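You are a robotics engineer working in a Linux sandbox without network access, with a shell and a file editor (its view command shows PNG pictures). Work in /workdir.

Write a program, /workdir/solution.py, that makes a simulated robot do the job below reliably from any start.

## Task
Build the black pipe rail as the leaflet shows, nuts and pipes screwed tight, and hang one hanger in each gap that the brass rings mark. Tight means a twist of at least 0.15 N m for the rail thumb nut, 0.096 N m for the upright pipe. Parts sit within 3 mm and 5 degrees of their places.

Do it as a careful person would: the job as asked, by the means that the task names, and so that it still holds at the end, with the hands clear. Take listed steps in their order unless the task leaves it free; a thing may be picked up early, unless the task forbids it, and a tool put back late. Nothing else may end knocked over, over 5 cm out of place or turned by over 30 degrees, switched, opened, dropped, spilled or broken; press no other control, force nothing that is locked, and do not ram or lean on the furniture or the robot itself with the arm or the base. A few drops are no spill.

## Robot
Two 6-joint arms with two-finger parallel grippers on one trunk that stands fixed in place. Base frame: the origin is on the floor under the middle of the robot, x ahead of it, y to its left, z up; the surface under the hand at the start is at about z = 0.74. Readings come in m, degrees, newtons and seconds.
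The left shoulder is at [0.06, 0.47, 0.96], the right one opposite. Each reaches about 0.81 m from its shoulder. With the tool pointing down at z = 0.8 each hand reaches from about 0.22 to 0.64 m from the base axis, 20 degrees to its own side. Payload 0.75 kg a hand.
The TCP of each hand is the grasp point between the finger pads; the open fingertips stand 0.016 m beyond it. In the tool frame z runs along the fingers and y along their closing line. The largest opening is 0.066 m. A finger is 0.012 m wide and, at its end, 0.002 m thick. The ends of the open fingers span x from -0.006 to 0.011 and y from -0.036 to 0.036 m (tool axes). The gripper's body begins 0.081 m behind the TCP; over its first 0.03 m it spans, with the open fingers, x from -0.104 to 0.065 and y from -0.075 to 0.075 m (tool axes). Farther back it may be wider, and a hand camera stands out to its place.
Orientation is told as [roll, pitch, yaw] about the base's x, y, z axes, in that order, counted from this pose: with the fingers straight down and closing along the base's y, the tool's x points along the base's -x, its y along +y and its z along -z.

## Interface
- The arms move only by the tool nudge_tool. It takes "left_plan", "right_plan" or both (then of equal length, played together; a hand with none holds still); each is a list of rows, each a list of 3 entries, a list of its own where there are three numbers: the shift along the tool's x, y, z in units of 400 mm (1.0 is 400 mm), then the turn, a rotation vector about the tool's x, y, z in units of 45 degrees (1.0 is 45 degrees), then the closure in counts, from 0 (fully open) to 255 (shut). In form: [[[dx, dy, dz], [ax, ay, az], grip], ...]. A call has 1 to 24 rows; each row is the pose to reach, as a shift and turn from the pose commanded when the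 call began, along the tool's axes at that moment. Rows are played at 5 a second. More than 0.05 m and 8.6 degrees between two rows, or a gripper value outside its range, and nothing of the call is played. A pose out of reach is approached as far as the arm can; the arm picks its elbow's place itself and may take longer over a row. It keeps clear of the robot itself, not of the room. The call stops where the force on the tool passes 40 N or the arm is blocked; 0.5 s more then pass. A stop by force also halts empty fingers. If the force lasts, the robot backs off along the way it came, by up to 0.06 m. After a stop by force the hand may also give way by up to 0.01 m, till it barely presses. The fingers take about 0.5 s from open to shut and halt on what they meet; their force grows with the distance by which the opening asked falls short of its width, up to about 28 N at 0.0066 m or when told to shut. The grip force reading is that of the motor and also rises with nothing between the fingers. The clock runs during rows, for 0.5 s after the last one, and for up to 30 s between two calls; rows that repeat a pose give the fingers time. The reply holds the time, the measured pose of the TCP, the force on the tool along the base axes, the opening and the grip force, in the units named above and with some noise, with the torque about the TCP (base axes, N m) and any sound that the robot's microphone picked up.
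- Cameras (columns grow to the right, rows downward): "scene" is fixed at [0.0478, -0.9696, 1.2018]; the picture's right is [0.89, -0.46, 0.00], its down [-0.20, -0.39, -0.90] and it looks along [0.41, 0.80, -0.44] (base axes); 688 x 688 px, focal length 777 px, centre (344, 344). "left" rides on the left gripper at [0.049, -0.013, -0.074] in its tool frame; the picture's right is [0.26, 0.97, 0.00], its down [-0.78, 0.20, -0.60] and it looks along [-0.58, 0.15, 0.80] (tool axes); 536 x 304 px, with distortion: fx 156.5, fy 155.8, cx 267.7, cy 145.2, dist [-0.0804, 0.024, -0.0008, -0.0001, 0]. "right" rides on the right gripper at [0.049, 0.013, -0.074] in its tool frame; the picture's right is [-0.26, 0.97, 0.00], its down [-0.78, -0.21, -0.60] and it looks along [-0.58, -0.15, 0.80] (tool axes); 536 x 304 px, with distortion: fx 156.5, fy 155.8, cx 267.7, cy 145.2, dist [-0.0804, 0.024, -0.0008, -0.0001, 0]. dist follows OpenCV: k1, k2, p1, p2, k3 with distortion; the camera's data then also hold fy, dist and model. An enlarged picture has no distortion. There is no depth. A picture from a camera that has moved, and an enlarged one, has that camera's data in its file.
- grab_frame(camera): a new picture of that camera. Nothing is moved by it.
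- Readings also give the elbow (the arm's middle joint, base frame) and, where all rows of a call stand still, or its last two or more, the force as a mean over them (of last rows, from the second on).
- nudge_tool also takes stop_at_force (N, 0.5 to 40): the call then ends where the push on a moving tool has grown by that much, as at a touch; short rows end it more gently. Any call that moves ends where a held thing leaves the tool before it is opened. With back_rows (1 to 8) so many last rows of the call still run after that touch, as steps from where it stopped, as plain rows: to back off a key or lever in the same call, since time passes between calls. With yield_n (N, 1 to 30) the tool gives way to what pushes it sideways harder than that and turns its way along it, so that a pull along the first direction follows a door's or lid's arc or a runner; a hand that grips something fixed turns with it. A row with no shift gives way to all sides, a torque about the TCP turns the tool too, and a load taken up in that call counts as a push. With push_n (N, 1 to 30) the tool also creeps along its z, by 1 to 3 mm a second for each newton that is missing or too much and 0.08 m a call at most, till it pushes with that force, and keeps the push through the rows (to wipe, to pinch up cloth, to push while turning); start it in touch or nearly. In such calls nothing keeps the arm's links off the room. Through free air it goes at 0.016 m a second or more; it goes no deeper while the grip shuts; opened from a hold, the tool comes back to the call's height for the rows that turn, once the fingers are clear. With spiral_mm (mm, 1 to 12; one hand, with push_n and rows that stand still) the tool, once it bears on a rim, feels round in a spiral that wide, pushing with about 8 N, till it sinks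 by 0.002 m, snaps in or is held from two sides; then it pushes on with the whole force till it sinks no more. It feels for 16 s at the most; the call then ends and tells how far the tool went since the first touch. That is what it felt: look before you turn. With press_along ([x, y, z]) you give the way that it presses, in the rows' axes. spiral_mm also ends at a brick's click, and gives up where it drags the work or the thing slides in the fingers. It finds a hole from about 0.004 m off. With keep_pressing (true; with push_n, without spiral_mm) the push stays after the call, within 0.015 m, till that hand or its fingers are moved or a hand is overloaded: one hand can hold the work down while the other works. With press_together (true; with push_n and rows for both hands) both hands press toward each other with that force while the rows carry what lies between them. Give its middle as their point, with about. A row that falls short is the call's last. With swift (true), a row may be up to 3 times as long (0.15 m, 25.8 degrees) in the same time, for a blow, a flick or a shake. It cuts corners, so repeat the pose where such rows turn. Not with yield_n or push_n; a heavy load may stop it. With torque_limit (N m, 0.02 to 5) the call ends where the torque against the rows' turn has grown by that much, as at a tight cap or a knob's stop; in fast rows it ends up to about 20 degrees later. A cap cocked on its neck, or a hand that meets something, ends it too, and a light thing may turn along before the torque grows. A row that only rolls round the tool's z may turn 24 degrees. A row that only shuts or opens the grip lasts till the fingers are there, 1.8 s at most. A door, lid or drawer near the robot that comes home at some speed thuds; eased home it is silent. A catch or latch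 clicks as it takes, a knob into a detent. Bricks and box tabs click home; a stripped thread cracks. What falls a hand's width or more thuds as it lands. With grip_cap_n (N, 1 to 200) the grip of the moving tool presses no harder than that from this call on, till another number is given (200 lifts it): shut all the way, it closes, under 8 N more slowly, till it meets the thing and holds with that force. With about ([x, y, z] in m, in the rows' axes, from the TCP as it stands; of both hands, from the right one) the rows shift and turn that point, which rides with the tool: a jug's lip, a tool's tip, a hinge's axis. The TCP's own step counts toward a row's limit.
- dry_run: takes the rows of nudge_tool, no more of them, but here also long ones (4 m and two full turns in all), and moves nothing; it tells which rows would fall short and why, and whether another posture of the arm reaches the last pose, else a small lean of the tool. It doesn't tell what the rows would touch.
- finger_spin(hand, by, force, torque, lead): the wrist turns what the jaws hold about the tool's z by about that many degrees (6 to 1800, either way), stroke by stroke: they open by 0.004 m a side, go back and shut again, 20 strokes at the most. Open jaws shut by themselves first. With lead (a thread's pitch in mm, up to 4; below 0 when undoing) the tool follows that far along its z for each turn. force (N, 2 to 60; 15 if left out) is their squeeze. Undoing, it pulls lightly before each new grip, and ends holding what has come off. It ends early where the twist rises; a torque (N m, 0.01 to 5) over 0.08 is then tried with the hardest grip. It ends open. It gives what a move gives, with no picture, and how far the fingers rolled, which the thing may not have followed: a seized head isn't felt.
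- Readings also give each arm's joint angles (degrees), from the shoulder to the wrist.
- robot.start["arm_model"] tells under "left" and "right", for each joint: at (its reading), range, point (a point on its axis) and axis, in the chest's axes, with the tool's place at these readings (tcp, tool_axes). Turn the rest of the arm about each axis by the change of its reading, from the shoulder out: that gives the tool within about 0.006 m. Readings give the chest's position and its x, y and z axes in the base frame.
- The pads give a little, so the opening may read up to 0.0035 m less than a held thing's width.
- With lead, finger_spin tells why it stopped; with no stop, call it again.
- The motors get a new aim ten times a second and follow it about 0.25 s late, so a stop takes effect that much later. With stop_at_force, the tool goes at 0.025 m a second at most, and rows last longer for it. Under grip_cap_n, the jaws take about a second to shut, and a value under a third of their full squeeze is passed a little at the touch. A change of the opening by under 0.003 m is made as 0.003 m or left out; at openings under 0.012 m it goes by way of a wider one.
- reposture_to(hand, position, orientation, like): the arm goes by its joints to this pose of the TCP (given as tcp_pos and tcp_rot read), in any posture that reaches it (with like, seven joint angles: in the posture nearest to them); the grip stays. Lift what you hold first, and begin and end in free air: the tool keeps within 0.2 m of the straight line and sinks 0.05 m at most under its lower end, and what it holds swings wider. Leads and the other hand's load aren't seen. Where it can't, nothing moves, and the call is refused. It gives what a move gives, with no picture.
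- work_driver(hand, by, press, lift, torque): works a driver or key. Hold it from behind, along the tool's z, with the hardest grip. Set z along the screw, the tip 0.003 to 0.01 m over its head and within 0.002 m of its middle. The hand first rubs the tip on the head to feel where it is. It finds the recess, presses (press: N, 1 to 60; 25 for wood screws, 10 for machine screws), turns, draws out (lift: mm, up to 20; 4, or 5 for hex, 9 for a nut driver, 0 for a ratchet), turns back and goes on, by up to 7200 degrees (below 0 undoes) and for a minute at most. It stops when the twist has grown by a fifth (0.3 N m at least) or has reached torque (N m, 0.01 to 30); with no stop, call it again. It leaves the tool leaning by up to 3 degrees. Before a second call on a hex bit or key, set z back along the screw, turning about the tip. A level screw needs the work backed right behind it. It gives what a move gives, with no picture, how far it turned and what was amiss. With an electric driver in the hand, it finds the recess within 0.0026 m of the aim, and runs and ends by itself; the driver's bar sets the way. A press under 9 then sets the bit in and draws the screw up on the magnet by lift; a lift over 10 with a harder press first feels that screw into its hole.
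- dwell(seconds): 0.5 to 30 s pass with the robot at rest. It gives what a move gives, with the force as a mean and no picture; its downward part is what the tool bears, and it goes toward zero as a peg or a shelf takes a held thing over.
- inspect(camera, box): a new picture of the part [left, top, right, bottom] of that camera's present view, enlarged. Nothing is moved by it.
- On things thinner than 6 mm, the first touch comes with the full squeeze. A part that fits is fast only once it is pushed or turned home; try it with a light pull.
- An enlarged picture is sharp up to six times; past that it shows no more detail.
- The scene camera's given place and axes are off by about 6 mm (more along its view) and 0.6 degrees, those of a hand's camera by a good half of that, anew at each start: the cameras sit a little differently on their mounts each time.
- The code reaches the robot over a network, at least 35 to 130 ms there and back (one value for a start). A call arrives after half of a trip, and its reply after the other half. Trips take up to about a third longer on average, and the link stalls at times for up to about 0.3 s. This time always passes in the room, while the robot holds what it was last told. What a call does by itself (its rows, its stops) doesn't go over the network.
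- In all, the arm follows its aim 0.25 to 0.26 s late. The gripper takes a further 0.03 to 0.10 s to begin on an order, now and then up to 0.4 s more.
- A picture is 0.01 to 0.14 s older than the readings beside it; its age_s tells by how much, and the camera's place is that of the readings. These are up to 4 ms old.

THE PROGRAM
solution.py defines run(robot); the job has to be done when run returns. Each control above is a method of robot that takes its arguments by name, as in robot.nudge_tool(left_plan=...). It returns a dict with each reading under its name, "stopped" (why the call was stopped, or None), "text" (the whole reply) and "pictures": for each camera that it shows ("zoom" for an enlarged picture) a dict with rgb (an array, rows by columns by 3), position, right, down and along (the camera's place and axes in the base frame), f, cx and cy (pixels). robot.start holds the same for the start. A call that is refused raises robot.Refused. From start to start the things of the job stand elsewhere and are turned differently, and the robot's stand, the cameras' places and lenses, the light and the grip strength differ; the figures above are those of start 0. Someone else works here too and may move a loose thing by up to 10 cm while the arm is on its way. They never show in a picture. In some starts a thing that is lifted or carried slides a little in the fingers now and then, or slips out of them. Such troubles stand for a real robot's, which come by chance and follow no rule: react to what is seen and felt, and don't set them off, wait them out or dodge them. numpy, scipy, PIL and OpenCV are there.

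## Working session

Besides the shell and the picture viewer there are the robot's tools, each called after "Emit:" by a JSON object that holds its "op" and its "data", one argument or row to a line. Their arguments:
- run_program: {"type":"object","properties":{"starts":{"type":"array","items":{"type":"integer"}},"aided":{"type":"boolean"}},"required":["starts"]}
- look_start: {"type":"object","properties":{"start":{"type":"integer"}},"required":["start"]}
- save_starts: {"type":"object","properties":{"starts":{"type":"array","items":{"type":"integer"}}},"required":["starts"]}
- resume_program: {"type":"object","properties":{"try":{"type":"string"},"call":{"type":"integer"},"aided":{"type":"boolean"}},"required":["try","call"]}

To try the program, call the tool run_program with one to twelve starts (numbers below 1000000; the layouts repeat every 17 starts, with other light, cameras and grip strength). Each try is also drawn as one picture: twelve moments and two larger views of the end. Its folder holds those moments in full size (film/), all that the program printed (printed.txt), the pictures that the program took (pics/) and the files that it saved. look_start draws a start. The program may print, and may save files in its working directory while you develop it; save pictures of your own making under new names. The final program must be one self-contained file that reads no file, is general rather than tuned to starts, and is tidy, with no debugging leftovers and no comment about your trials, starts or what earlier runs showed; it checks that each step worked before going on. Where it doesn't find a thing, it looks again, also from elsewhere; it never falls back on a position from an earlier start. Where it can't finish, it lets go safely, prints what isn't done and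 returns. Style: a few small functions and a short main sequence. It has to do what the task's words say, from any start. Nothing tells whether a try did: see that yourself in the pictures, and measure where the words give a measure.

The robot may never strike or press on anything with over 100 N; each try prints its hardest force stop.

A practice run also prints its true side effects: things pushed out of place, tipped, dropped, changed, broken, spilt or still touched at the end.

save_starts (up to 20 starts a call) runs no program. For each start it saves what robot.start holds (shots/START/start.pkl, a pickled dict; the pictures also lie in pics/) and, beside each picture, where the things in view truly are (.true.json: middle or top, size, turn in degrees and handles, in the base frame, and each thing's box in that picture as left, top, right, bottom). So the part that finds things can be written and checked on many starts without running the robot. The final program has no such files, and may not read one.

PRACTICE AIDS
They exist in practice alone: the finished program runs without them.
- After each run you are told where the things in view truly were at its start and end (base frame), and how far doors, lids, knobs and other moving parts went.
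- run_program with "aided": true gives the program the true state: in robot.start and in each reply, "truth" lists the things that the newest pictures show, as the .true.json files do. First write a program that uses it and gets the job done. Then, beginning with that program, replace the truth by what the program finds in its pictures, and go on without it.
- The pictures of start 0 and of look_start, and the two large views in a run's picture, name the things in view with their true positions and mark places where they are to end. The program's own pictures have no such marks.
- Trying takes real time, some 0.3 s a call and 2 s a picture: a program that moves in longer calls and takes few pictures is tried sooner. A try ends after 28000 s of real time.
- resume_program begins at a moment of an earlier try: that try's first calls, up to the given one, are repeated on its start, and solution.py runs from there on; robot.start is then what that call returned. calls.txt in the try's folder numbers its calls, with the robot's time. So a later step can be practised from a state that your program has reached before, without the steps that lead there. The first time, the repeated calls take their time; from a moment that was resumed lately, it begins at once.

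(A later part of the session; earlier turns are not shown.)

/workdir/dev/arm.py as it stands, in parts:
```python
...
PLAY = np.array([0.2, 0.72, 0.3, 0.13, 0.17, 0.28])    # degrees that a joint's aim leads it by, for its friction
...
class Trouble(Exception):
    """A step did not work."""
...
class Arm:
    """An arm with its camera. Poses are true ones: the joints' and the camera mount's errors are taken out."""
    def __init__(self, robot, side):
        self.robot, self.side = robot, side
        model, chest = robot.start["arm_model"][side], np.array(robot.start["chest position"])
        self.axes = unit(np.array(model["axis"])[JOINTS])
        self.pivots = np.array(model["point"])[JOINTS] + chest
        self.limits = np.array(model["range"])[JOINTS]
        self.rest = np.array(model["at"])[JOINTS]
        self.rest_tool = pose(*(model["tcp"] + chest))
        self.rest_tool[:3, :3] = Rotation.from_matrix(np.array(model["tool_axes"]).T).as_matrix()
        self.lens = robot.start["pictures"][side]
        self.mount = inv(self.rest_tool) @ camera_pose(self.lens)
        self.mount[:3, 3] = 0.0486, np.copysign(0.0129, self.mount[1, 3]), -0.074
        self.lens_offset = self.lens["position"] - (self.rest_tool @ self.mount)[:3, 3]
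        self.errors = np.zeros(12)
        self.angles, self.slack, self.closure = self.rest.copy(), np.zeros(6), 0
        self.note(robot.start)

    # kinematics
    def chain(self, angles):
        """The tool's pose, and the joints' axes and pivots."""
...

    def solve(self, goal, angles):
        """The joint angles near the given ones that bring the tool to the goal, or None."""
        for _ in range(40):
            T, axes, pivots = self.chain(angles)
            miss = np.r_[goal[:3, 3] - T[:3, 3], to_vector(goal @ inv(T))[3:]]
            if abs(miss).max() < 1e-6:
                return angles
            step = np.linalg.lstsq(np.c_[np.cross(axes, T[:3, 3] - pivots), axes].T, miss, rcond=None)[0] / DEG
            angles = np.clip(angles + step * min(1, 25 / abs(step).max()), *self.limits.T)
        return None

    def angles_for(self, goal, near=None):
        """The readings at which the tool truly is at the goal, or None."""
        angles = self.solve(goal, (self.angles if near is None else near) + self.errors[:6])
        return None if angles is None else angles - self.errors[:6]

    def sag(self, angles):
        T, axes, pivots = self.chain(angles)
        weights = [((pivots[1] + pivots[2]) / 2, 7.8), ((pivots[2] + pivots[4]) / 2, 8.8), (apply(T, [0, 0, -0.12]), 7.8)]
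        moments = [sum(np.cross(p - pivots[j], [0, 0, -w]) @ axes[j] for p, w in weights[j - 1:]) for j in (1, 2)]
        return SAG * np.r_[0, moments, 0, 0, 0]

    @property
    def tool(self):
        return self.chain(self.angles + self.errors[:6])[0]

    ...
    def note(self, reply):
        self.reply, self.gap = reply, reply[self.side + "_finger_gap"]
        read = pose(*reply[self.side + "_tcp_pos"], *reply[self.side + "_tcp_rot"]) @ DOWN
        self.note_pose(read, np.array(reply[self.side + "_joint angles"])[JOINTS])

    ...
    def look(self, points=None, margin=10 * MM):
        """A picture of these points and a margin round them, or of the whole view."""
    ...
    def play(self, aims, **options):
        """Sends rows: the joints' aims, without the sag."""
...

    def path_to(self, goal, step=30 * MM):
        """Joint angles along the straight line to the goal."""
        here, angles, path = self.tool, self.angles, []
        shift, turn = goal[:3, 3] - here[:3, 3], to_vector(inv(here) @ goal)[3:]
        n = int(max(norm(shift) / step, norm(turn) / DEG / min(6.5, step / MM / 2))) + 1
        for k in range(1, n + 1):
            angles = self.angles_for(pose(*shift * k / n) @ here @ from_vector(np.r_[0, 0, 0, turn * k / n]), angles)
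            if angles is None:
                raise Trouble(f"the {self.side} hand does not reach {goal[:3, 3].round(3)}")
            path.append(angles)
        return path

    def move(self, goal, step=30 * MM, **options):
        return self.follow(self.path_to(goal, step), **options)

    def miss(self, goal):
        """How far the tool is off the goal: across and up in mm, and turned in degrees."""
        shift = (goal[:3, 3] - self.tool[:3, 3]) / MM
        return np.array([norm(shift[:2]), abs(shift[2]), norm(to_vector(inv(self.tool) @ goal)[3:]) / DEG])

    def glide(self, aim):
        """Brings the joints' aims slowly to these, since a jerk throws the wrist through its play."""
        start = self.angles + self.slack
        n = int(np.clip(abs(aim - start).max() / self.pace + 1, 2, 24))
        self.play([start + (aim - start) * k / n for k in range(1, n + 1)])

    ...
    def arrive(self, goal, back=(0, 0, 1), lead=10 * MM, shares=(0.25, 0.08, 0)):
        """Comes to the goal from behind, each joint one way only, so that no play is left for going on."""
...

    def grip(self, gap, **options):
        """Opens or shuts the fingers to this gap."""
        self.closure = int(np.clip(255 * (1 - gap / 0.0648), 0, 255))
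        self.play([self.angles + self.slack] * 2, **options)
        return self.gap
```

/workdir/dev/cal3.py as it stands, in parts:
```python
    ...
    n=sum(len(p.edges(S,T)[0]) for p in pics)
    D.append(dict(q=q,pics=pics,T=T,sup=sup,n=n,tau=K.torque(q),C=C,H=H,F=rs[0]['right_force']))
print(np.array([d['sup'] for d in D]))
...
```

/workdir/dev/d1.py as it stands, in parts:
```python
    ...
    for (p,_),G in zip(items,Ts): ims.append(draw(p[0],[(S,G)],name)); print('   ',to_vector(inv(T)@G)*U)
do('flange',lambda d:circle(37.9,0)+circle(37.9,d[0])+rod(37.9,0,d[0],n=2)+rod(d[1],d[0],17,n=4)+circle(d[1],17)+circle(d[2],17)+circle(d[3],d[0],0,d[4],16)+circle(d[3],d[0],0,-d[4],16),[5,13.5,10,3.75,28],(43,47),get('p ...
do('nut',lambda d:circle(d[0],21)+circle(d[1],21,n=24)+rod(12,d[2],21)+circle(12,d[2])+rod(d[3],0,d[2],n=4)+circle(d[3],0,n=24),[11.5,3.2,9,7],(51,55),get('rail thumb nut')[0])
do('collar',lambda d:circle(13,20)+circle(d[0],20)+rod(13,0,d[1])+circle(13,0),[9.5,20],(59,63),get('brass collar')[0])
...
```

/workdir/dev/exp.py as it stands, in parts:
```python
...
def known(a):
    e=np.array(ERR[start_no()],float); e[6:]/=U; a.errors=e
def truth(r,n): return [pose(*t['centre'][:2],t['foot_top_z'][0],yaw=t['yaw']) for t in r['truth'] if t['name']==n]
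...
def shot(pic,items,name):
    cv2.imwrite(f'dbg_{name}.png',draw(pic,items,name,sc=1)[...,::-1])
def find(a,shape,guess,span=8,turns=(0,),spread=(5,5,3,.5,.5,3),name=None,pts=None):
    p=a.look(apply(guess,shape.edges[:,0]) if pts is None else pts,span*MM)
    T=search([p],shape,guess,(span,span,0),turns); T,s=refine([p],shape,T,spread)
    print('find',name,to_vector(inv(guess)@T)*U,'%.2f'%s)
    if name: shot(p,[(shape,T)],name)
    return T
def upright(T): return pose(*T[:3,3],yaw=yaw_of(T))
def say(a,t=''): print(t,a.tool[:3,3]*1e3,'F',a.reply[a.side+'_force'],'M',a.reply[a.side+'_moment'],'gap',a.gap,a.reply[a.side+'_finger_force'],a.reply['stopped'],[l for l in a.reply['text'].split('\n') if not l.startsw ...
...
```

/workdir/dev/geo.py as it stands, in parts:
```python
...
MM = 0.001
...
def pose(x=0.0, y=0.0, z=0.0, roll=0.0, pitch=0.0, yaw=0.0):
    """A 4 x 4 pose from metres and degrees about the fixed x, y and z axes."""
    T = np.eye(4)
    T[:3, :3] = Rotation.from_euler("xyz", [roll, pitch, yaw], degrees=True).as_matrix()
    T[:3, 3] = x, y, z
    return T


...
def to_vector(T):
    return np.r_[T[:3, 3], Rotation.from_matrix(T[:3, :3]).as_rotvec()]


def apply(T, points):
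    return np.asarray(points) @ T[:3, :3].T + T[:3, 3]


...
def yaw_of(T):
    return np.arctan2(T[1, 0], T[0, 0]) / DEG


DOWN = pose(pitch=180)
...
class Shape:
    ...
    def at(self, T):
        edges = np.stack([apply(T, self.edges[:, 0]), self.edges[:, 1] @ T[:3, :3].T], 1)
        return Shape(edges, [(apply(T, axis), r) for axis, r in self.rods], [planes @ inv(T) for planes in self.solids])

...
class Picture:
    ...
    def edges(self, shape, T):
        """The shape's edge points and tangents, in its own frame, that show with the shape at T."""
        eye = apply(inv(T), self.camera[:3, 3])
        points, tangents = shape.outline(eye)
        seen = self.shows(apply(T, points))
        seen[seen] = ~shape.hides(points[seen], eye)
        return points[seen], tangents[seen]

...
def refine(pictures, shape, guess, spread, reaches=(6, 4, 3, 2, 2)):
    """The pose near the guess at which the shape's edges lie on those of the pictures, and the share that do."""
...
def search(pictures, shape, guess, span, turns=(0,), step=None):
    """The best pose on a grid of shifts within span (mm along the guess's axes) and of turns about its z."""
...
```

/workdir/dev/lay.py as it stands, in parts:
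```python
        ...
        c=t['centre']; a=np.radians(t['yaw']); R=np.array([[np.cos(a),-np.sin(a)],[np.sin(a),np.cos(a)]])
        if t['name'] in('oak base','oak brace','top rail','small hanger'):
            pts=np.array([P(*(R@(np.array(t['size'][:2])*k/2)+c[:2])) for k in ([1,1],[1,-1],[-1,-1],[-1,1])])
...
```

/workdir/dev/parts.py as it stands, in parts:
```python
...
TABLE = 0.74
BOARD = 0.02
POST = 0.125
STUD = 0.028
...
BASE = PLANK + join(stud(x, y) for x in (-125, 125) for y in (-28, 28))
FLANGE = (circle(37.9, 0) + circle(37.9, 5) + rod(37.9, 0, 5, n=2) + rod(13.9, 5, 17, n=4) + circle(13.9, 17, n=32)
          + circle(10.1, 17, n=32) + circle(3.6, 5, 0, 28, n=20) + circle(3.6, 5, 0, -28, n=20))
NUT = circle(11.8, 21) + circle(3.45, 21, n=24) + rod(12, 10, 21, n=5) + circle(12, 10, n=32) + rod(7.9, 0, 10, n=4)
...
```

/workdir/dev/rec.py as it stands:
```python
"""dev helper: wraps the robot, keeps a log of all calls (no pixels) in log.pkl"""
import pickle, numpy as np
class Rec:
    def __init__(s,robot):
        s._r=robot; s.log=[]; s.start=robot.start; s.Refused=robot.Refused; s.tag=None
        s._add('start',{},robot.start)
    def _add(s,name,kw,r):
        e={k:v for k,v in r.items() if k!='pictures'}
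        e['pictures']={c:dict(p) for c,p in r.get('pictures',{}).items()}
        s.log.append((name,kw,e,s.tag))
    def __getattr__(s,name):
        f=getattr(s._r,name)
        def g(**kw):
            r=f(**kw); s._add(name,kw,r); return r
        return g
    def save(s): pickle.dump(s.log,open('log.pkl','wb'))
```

```bash
cd /workdir
sed -i 's/^BOARD = 0.02$/BOARD = 0.021/' dev/parts.py
python3 - <<'E'
s=open('/workdir/dev/arm.py').read()
i=s.index('    def glide('); j=s.index('    def grip(')
s=s[:i]+'''    def arrive(self, goal, within=(0.7, 1.0, 0.8), back=(0, 0, 1)):
        """Comes to the goal from behind, briskly and with every joint moving, again and again until it is that near."""
        end = self.angles_for(goal)
        away = self.angles_for(pose(*18 * MM * np.array(back)) @ goal, end) - end
        away += np.copysign(0.9, away)
        self.move(self.chain(end + away + self.errors[:6])[0])
        aim = end - np.copysign(PLAY, away)
        for k in range(12):
            self.play([aim + away] * 3 + [aim + away / 2, aim])
            self.count += 1
            if (self.miss(goal) < within).all():
                return
            aim = self.angles + self.slack + (end - self.angles) * max(1 / (k + 1), 0.4)

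    def step(self, shift, rows=1, **options):
        """Goes on by a short way, with no allowance for play."""
        change = self.angles_for(pose(*shift) @ self.tool) - self.angles
        return self.play([self.angles + self.slack + change * (k + 1) / rows for k in range(rows)], **options)

    def roll(self, turn, pace=22, **options):
        """Turns the last joint alone."""
        n = int(abs(turn) / pace) + 1
        return self.play([self.angles + self.slack + np.r_[0, 0, 0, 0, 0, turn * (k + 1) / n] for k in range(n)], **options)

'''+s[j:]
s=s.replace("        self.note(robot.start)\n","        self.note(robot.start); self.count = 0\n")
open('/workdir/dev/arm.py','w').write(s)
E
cat >> dev/exp.py <<'E'
def hold(z,yaw=0,x=-0.0025): return pose(z=z*MM,yaw=yaw)@DOWN@pose(x,0,-0.016)
def pick(a,shape,T,G,gap,name,turns=(0,)):
    a.grip(gap); a.move(pose(z=0.1)@T@G); a.move(pose(z=0.035)@T@G)
    T=upright(find(a,shape,T,name=name,turns=turns,spread=(5,5,2,.3,.3,3)))
    a.arrive(T@G,(1,1,1)); print('miss',a.miss(T@G),a.count); a.grip(0); say(a,'grip')
    H=inv(a.tool)@T; a.move(pose(z=0.05)@a.tool,10*MM)
    return inhand(a,shape,H,name+'h')
def inhand(a,shape,H,name):
    T=a.tool@H; p=a.look(apply(T,shape.edges[:,0]),4*MM); T,s=refine([p],shape,a.tool@H,(2,2,1,2,2,2)); shot(p,[(shape,T)],name)
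    print('inhand',to_vector(inv(a.tool@H)@T)*U,'%.2f'%s); return inv(a.tool)@T
E
sed -i 's/def say(a,t=.*/def say(a,t=""): print(t,(a.tool[:3,3]*1e3).round(1),"F",a.reply[a.side+"_force"],"M",a.reply[a.side+"_moment"],"gap",a.gap,a.reply["stopped"],[l for l in a.reply["text"].split("\\n") if not l.startswith(("left","right","chest","time","stopped"))] or "")/' dev/exp.py
cat > solution.py <<'E'
import sys; sys.path.insert(0,'/workdir/dev')
from exp import *
@wrap
def run(robot):
    a=Arm(robot,'right'); known(a); a.errors[8]-=0*MM
    robot.reposture_to(hand='left',position=[0.3,0.3,1.05],orientation=[0,0,0])
    B=truth(robot.start,'oak base')[0]@pose(z=0.02)
    F=truth(robot.start,'pipe flange')[0]; N=truth(robot.start,'rail thumb nut')[0]
    a.move(pose(0.41,-0.24,0.85,yaw=20)@DOWN)
    B=upright(find(a,BASE,B,name='b',pts=apply(B,[(0.17,0.07,0),(0.08,-0.07,0)]),spread=(5,5,1,.3,.3,2)))
    H=pick(a,FLANGE,F,hold(7,90),0.05,'f')
    S=B@pose(POST,0,0,yaw=180); at=lambda:(to_vector(inv(S)@a.tool@H)*U).round(1)
    a.move(pose(z=0.05)@a.tool); a.move(S@pose(z=0.07)@inv(H))
    a.arrive(S@pose(z=0.024)@inv(H)); print('at',at(),a.count)
    for z in (6,8,8,3): a.step((0,0,-z*MM)); print('at',at(),a.reply['right_force'])
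    a.grip(0.045); a.move(pose(z=0.06)@a.tool,10*MM)
    Fp=find(a,FLANGE,S,name='fp',span=3)
    B=upright(find(a,BASE,B,name='b',pts=apply(B,[(0.17,0.07,0),(0.08,-0.07,0)]),spread=(5,5,1,.3,.3,2)))
    N=pose(*N[:3,3]); H=pick(a,NUT,N,hold(14.5,0,-0.001),0.04,'n')
    S=B@pose(POST,STUD); S=pose(*S[:3,3],yaw=30)
    a.move(pose(z=0.05)@a.tool); a.move(S@pose(z=0.06)@inv(H))
    a.arrive(S@pose(z=0.024)@inv(H)); print('at',at(),a.count)
    for z in (4,3,3,3,3,3):
        z0=at()[2]; a.step((0,0,-z*MM)); print('at',at(),a.reply['right_force'])
        if z0-at()[2]<1: break
    a.grip(0.036); N=a.tool@H
    for k in range(6):
        a.move(pose(z=0.02)@a.tool); a.roll(-120-a.angles[5])
        p=a.look(apply(N,NUT.edges[:,0]),4*MM); N=search([p],NUT,N,(2,2,3)); N,s=refine([p],NUT,N,(1,1,2,1,1,.1)); shot(p,[(NUT,N)],'s%d'%k); print('nut',to_vector(inv(S)@N)*U,'%.2f'%s)
        G=pose(*N[:3,3],yaw=yaw_of(a.tool@DOWN))@hold(14.5,0,0); a.arrive(G); a.grip(0); say(a,'grip'); a.step((0,0,-1*MM))
        for i in range(3):
            st=a.roll(80,torque_limit=0.15); say(a,'roll %.0f'%a.angles[5])
            if st: break
        a.grip(0.036)
        if st: break
E
```

```text
(no output)
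```

Emit:
{"op": "run_program", "data": {
  "starts": [0],
  "aided": true
}}

```text
start 0: the program ran to its end; ended at 203 s after 151 calls; force stops 0; side effects: none; picture: runs/015_start0/film.png
truly, at the start (base frame, m): oak base middle [0.408, -0.157, 0.761], turned -91.0 degrees; pipe flange middle [0.372, -0.4, 0.752], turned -90.0 degrees; brass collar middle [0.436, -0.395, 0.754], turned 93.0 degrees; pipe flange middle [0.372, -0.492, 0.752], turned -90.0 degrees; brass collar middle [0.47, -0.459, 0.754], turned -47.0 degrees; oak brace middle [0.42, -0.564, 0.763], turned 0.0 degrees; top rail middle [0.38, 0.282, 0.763], turned 164.0 degrees; small hanger middle [0.298, 0.15, 0.796], turned -4.0 degrees; small hanger middle [0.332, 0.148, 0.796], turned -4.0 degrees; small hanger middle [0.366, 0.146, 0.796], turned -4.0 degrees; small hanger middle [0.4, 0.143, 0.796], turned -4.0 degrees; small hanger middle [0.434, 0.141, 0.796], turned -4.0 degrees; small hanger middle [0.468, 0.138, 0.796], turned -4.0 degrees; rail thumb nut middle [0.295, -0.381, 0.754], turned -90.0 degrees; rail thumb nut middle [0.275, -0.273, 0.75], turned 144.0 degrees; upright pipe middle [0.535, -0.4, 0.819], turned -90.0 degrees
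truly, at the end (base frame, m): oak base middle [0.406, -0.157, 0.761], turned -92.0 degrees; pipe flange middle [0.402, -0.281, 0.77], turned 88.0 degrees; brass collar middle [0.436, -0.395, 0.754], turned 93.0 degrees; pipe flange middle [0.372, -0.492, 0.752], turned -90.0 degrees; brass collar middle [0.47, -0.459, 0.754], turned -47.0 degrees; oak brace middle [0.42, -0.564, 0.763], turned 0.0 degrees; top rail middle [0.38, 0.282, 0.763], turned 164.0 degrees; small hanger middle [0.298, 0.15, 0.796], turned -4.0 degrees; small hanger middle [0.332, 0.148, 0.796], turned -4.0 degrees; small hanger middle [0.366, 0.146, 0.796], turned -4.0 degrees; small hanger middle [0.4, 0.143, 0.796], turned -4.0 degrees; small hanger middle [0.434, 0.141, 0.796], turned -4.0 degrees; small hanger middle [0.468, 0.138, 0.796], turned -4.0 degrees; rail thumb nut middle [0.43, -0.283, 0.779], turned -50.0 degrees; rail thumb nut middle [0.275, -0.273, 0.75], turned 144.0 degrees; upright pipe middle [0.535, -0.4, 0.819], turned -90.0 degrees
2  9.9 -0.1 -0.   0. ] [-1.9, 0.2, 7.6]
at [ 0.6 -1.3  9.9 -0.1 -0.   0. ] [-1.7, -1.2, 12.7]
nut [-0.75  1.02 10.24 -0.22 -0.15  0.11] 0.84
grip [ 430.  -282.6  800.4] F [-0.8, -0.1, 3.3] M [-0.11, -0.04, -0.01] gap 0.0228 None 
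roll -40 [ 431.4 -282.2  800.2] F [-2.7, -1.3, 4.2] M [0.11, 0.08, 0.07] gap 0.0228 None 
roll 40 [ 432.3 -283.7  799.7] F [3.4, 1.6, 5.5] M [-0.16, 0.16, 0.12] gap 0.0228 None 
roll 120 [ 431.1 -284.7  799.4] F [-1.1, -1.4, 6.3] M [0.01, 0.01, 0.11] gap 0.0228 None 
nut [-0.97  1.61  9.15  0.12 -0.03  0.11] 0.85
grip [ 429.3 -282.   798.5] F [2.5, 1.3, 6.7] M [-0.07, 0.21, 0.09] gap 0.0228 None 
roll -40 [ 431.1 -281.7  798.3] F [-3.3, -1.5, 1.1] M [0.14, -0.24, 0.09] gap 0.0228 None 
roll 41 [ 432.  -284.1  798. ] F [-1.3, -0.5, 2.4] M [0.16, -0.16, 0.08] gap 0.0228 None 
roll 120 [ 430.  -285.5  797.7] F [-3.9, -3.2, 4.5] M [0.02, -0.24, 0.15] gap 0.0228 None 
nut [-1.77  1.78  8.64  0.38 -0.05  0.11] 0.85
grip [ 429.6 -282.8  798. ] F [2.3, 1.4, 5.3] M [0.0, 0.13, 0.1] gap 0.0228 None 
roll -40 [ 430.5 -282.6  797.8] F [1.6, 1.5, 3.9] M [-0.04, 0.21, 0.11] gap 0.0228 None 
roll 40 [ 431.1 -283.7  797.6] F [4.4, 1.0, 2.9] M [-0.12, 0.15, 0.08] gap 0.0228 None 
roll 120 [ 429.9 -284.5  797.3] F [-1.9, -1.8, 4.8] M [0.02, -0.14, 0.14] gap 0.0228 None 
nut [-1.92  1.95  7.84  0.32 -0.05  0.11] 0.85
grip [ 427.9 -282.3  797. ] F [1.9, 0.3, 4.5] M [-0.03, 0.14, 0.06] gap 0.0228 None 
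roll -39 [ 429.7 -281.6  796.8] F [1.6, -0.6, 2.0] M [0.11, 0.06, 0.07] gap 0.0228 None 
roll 40 [ 430.6 -284.6  796.7] F [1.7, 0.5, 2.8] M [-0.01, 0.02, 0.07] gap 0.0228 None 
roll 120 [ 428.  -286.7  796.4] F [-3.0, -5.0, 7.3] M [0.01, -0.2, 0.17] gap 0.0228 None 
nut [-3.99  2.19  6.91  0.37 -0.03  0.11] 0.85
grip [ 427.4 -282.8  797.7] F [1.5, 1.1, 5.7] M [-0.12, 0.09, 0.01] gap 0.0228 None 
roll -40 [ 428.8 -282.6  797.5] F [-2.8, -0.7, 2.4] M [0.11, -0.09, 0.09] gap 0.0228 None 
roll 40 [ 429.6 -284.   797.3] F [3.5, 0.4, 5.0] M [-0.11, 0.1, 0.06] gap 0.0228 None 
roll 120 [ 428.5 -285.1  797. ] F [-2.7, -0.8, 4.2] M [0.04, -0.19, 0.12] gap 0.0228 None 
nut [-3.23  2.59  6.48  0.26 -0.12  0.11] 0.86
grip [ 426.9 -282.3  796.6] F [0.9, 0.9, 5.1] M [-0.1, 0.04, -0.01] gap 0.0226 None 
roll -39 [ 429.1 -281.8  796.3] F [0.6, -0.4, 4.4] M [0.0, 0.21, 0.1] gap 0.0224 None 
roll 40 [ 429.9 -283.8  796.1] F [1.4, -0.4, 1.0] M [-0.02, -0.25, 0.12] gap 0.0224 None 
roll 121 [ 428.4 -285.   795.6] F [-0.5, -0.8, 6.6] M [-0.02, -0.04, 0.13] gap 0.0224 None
```

```bash
cd /workdir; head -24 runs/015_start0/printed.txt; grep -n "" runs/015_start0/calls.txt | tail -3
```

```text
find b [ 0.28 -1.93 -0.11  0.04  0.05 -0.07] 0.89
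find f [ 0.26 -2.16 -0.51 -0.06  0.05 -0.13] 0.71
miss [0.86 0.14 0.22] 5
grip [ 371.4 -399.6  765.9] F [1.2, 0.4, 3.8] M [0.13, 0.09, -0.11] gap 0.0272 None 
inhand [-0.67  0.3  -0.14  0.13  0.21  0.05] 0.73
at [ 0.5  0.2 24.2  0.2  0.1 -0.1] 9
at [ 0.2 -0.1 18.6  0.1  0.1  0.1] [1.6, -0.4, 0.9]
at [ 0.5  0.2 10.7  0.1  0.1  0.1] [2.0, -0.4, 1.4]
at [0.5 0.2 3.5 0.1 0.1 0.1] [1.5, 0.0, 2.1]
at [0.2 0.4 1.5 0.1 0.1 0.1] [-1.7, -3.4, 6.3]
find fp [ 1.06  0.26  1.75 -0.05 -0.04  0.01] 0.72
find b [-0.25 -0.09  0.33  0.02 -0.03 -0.03] 0.85
find n [-0.35 -1.08 -3.5   0.02  0.03 -0.  ] 0.81
miss [0.69 0.41 0.54] 10
grip [ 295.5 -382.2  769.9] F [0.2, -0.9, 4.4] M [0.05, -0.11, -0.06] gap 0.0228 None 
inhand [-0.08 -0.61  0.39  0.17 -0.16  0.  ] 0.81
at [ 0.2  0.2 23.6  0.   0.1  0.1] 16
at [ 0.1 -0.7 19.9  0.   0.2  0. ] [0.4, 0.5, 2.4]
at [ 0.5 -0.8 17.1 -0.1 -0.   0. ] [1.2, 1.1, 2.8]
at [ 0.6 -0.9 14.3 -0.1 -0.1  0. ] [1.6, 0.2, 3.3]
at [ 0.1 -0.8 11.2 -0.1 -0.   0. ] [1.2, 0.4, 2.6]
at [ 0.5 -1.2  9.9 -0.1 -0.   0. ] [-1.9, 0.2, 7.6]
at [ 0.6 -1.3  9.9 -0.1 -0.   0. ] [-1.7, -1.2, 12.7]
nut [-0.75  1.02 10.24 -0.22 -0.15  0.11] 0.84
149:149 200.1 s nudge_tool
150:150 201.5 s nudge_tool
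151:151 203.1 s nudge_tool
```

```bash
cd /workdir
python3 - <<'E'
s=open('/workdir/dev/arm.py').read()
i=s.index('    def solve('); j=s.index('    def sag(')
s=s[:i]+'''    def solve(self, goal, angles):
        """The joint angles near the given ones that bring the tool to the goal, or None."""
        for _ in range(40):
            T, axes, pivots = self.chain(angles)
            miss = np.r_[goal[:3, 3] - T[:3, 3], to_vector(goal @ inv(T))[3:]]
            if abs(miss).max() < 1e-6:
                return angles
            step = np.linalg.lstsq(np.c_[np.cross(axes, T[:3, 3] - pivots), axes].T, miss, rcond=None)[0] / DEG
            angles = (angles + step * min(1, 25 / abs(step).max()) + 180) % 360 - 180
            angles[2] = max(angles[2], 5)
        return None

    def angles_for(self, goal, near=None):
        """The readings at which the tool truly is at the goal, or None."""
        if near is None:
            heading = np.arctan2(*(goal[:2, 3] - self.pivots[0, :2])[::-1]) / DEG
            near = np.array([heading * self.axes[0, 2], 30, 80, 0, 60, 0])
            near[5] = yaw_of(inv(self.chain(near)[0]) @ goal) * np.sign(self.axes[5] @ self.rest_tool[:3, 2])
        angles = self.solve(goal, near + self.errors[:6])
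        if angles is not None and (abs(angles - self.errors[:6] - self.limits.mean(1)) < np.ptp(self.limits, axis=1) / 2 - 2).all():
            return angles - self.errors[:6]
        return None

'''+s[j:]
i=s.index('    def path_to('); j=s.index('    def move(')
s=s[:i]+'''    def path_to(self, goal, step=30 * MM):
        """Joint angles along the straight line to the goal."""
        start, end, path = self.tool[:3, 3], self.angles_for(goal), []
        if end is None:
            raise Trouble(f"the {self.side} hand does not reach {goal[:3, 3].round(3)}")
        turns = [self.chain(self.angles + (end - self.angles) * k / 8)[0] for k in range(9)]
        turn = 8 * max(norm(to_vector(inv(a) @ b)[3:]) for a, b in zip(turns, turns[1:])) / DEG
        n = int(max(norm(goal[:3, 3] - start) / step, turn / min(6.5, step / MM / 2))) + 1
        for share in np.arange(1, n + 1) / n:
            rough = self.angles + (end - self.angles) * share
            T = self.chain(rough + self.errors[:6])[0]
            T[:3, 3] = start + (goal[:3, 3] - start) * share
            angles = self.angles_for(T, rough)
            path.append(rough if angles is None else angles)
        return path

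'''+s[j:]
s=s.replace("change = self.angles_for(pose(*shift) @ self.tool) - self.angles","change = self.angles_for(pose(*shift) @ self.tool, self.angles) - self.angles")
open('/workdir/dev/arm.py','w').write(s)
E
cat > dev/views.py <<'E'
from exp import *
def V(x,y,z,yaw=0,tilt=0,roll=0): return pose(x,y,z,roll,-tilt,yaw)@DOWN
RV=[V(.38,-.14,1.04),V(.40,-.16,1.02,90),V(.42,-.18,.98,170),V(.42,-.12,.92,45,0,25),V(.42,-.14,.92,45,0,-25),V(.47,-.12,.92,40),V(.40,-.08,.96,-60),V(.32,-.15,.95,0,25),
    V(.30,-.36,1.04),V(.46,-.36,1.04),V(.48,-.52,1.04),V(.32,-.52,1.04)]
LV=[V(.30,.22,1.04),V(.46,.22,1.04),V(.42,.16,1.02,-90),V(.38,.04,1.0,-90,20),V(.36,.04,.98,-10,0,-25),V(.42,.02,.96,-150,10,20),V(.30,.06,.96,-70,45),V(.46,.06,.94,-95,45)]
if __name__=='__main__':
    class R: start=pickle.load(open('/workdir/shots/4/start.pkl','rb'))
    for s,vs in (('right',RV),('left',LV)):
        a=Arm(R,s)
        for v in vs:
            p=a.path_to(v); Ts=[a.tool]+[a.chain(q)[0] for q in p]; d=np.array([to_vector(inv(x)@y)*U for x,y in zip(Ts,Ts[1:])])
            print(p[-1],len(p),norm(d[:,:3],axis=1).max().round(),norm(d[:,3:],axis=1).max().round(1)); a.angles=p[-1]
E
cd dev; python3 views.py
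cat > ../solution.py <<'E'
import sys; sys.path.insert(0,'/workdir/dev')
from views import *
@wrap
def run(robot):
    l,a=Arm(robot,'left'),Arm(robot,'right')
    l.move(V(.3,.3,1.05))
    for k,v in enumerate(RV):
        a.move(v); robot.tag=('right',k); a.look(); robot.tag=None
        if k in (1,5): robot.tag=('rightf',k); a.look(apply(a.tool,[(0,.04,.02),(0,-.04,.02),(0,0,-.02)])); robot.tag=None
    for k,v in enumerate(LV):
        l.move(v); robot.tag=('left',k); l.look(); robot.tag=None
        if k in (1,3): robot.tag=('leftf',k); l.look(apply(l.tool,[(0,.04,.02),(0,-.04,.02),(0,0,-.02)])); robot.tag=None
E
```

```text
[45.88 20.36 65.98  0.03 93.7  45.83] 3 28.0 0.4
[ 42.38  20.3   69.9   -0.04  89.84 -47.68] 14 2.0 6.4
[  38.86   21.29   76.04   -0.04   82.65 -131.19] 13 4.0 6.2
[ 34.68  34.52  69.45  24.83  81.69 -15.26] 20 4.0 6.4
[ 52.39  30.76  75.98 -25.37  77.99  13.75] 9 2.0 5.8
[40.5  40.59 55.04 -0.   84.43  0.44] 5 11.0 5.2
[ 48.91  34.13  58.78   0.04  87.08 108.85] 16 6.0 6.3
[ 61.25   5.97 107.85 -26.33  56.52  74.04] 11 10.0 6.5
[ 24.62 -17.82 112.43   0.02  85.43  24.56] 8 29.0 3.7
[15.38 10.82 79.91  0.01 89.32 15.32] 6 27.0 0.0
[-6.79 12.47 77.61 -0.01 89.98 -6.84] 6 27.0 0.0
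[-10.89 -17.67 112.3   -0.01  85.42 -10.94] 6 27.0 0.0
[46.19 -2.3  96.61  0.03 85.73 46.13] 5 28.0 0.3
[32.02 23.22 61.55  0.02 95.28 31.97] 6 27.0 0.0
[ 40.75  23.73  64.57  -0.04  91.74 -49.3 ] 14 5.0 6.4
[ 48.52  25.63  67.66  13.74  72.   -44.1 ] 5 26.0 4.1
[47.8  23.18 76.7  21.5  65.8  31.32] 13 2.0 6.3
[  46.63   33.96   61.95   14.91   67.12 -105.42] 22 3.0 6.4
[ 55.37   3.89 117.03  34.89  18.17 -44.05] 13 10.0 6.3
[ 33.17  32.14  77.59  48.36  56.44 -84.81] 6 27.0 5.2
```

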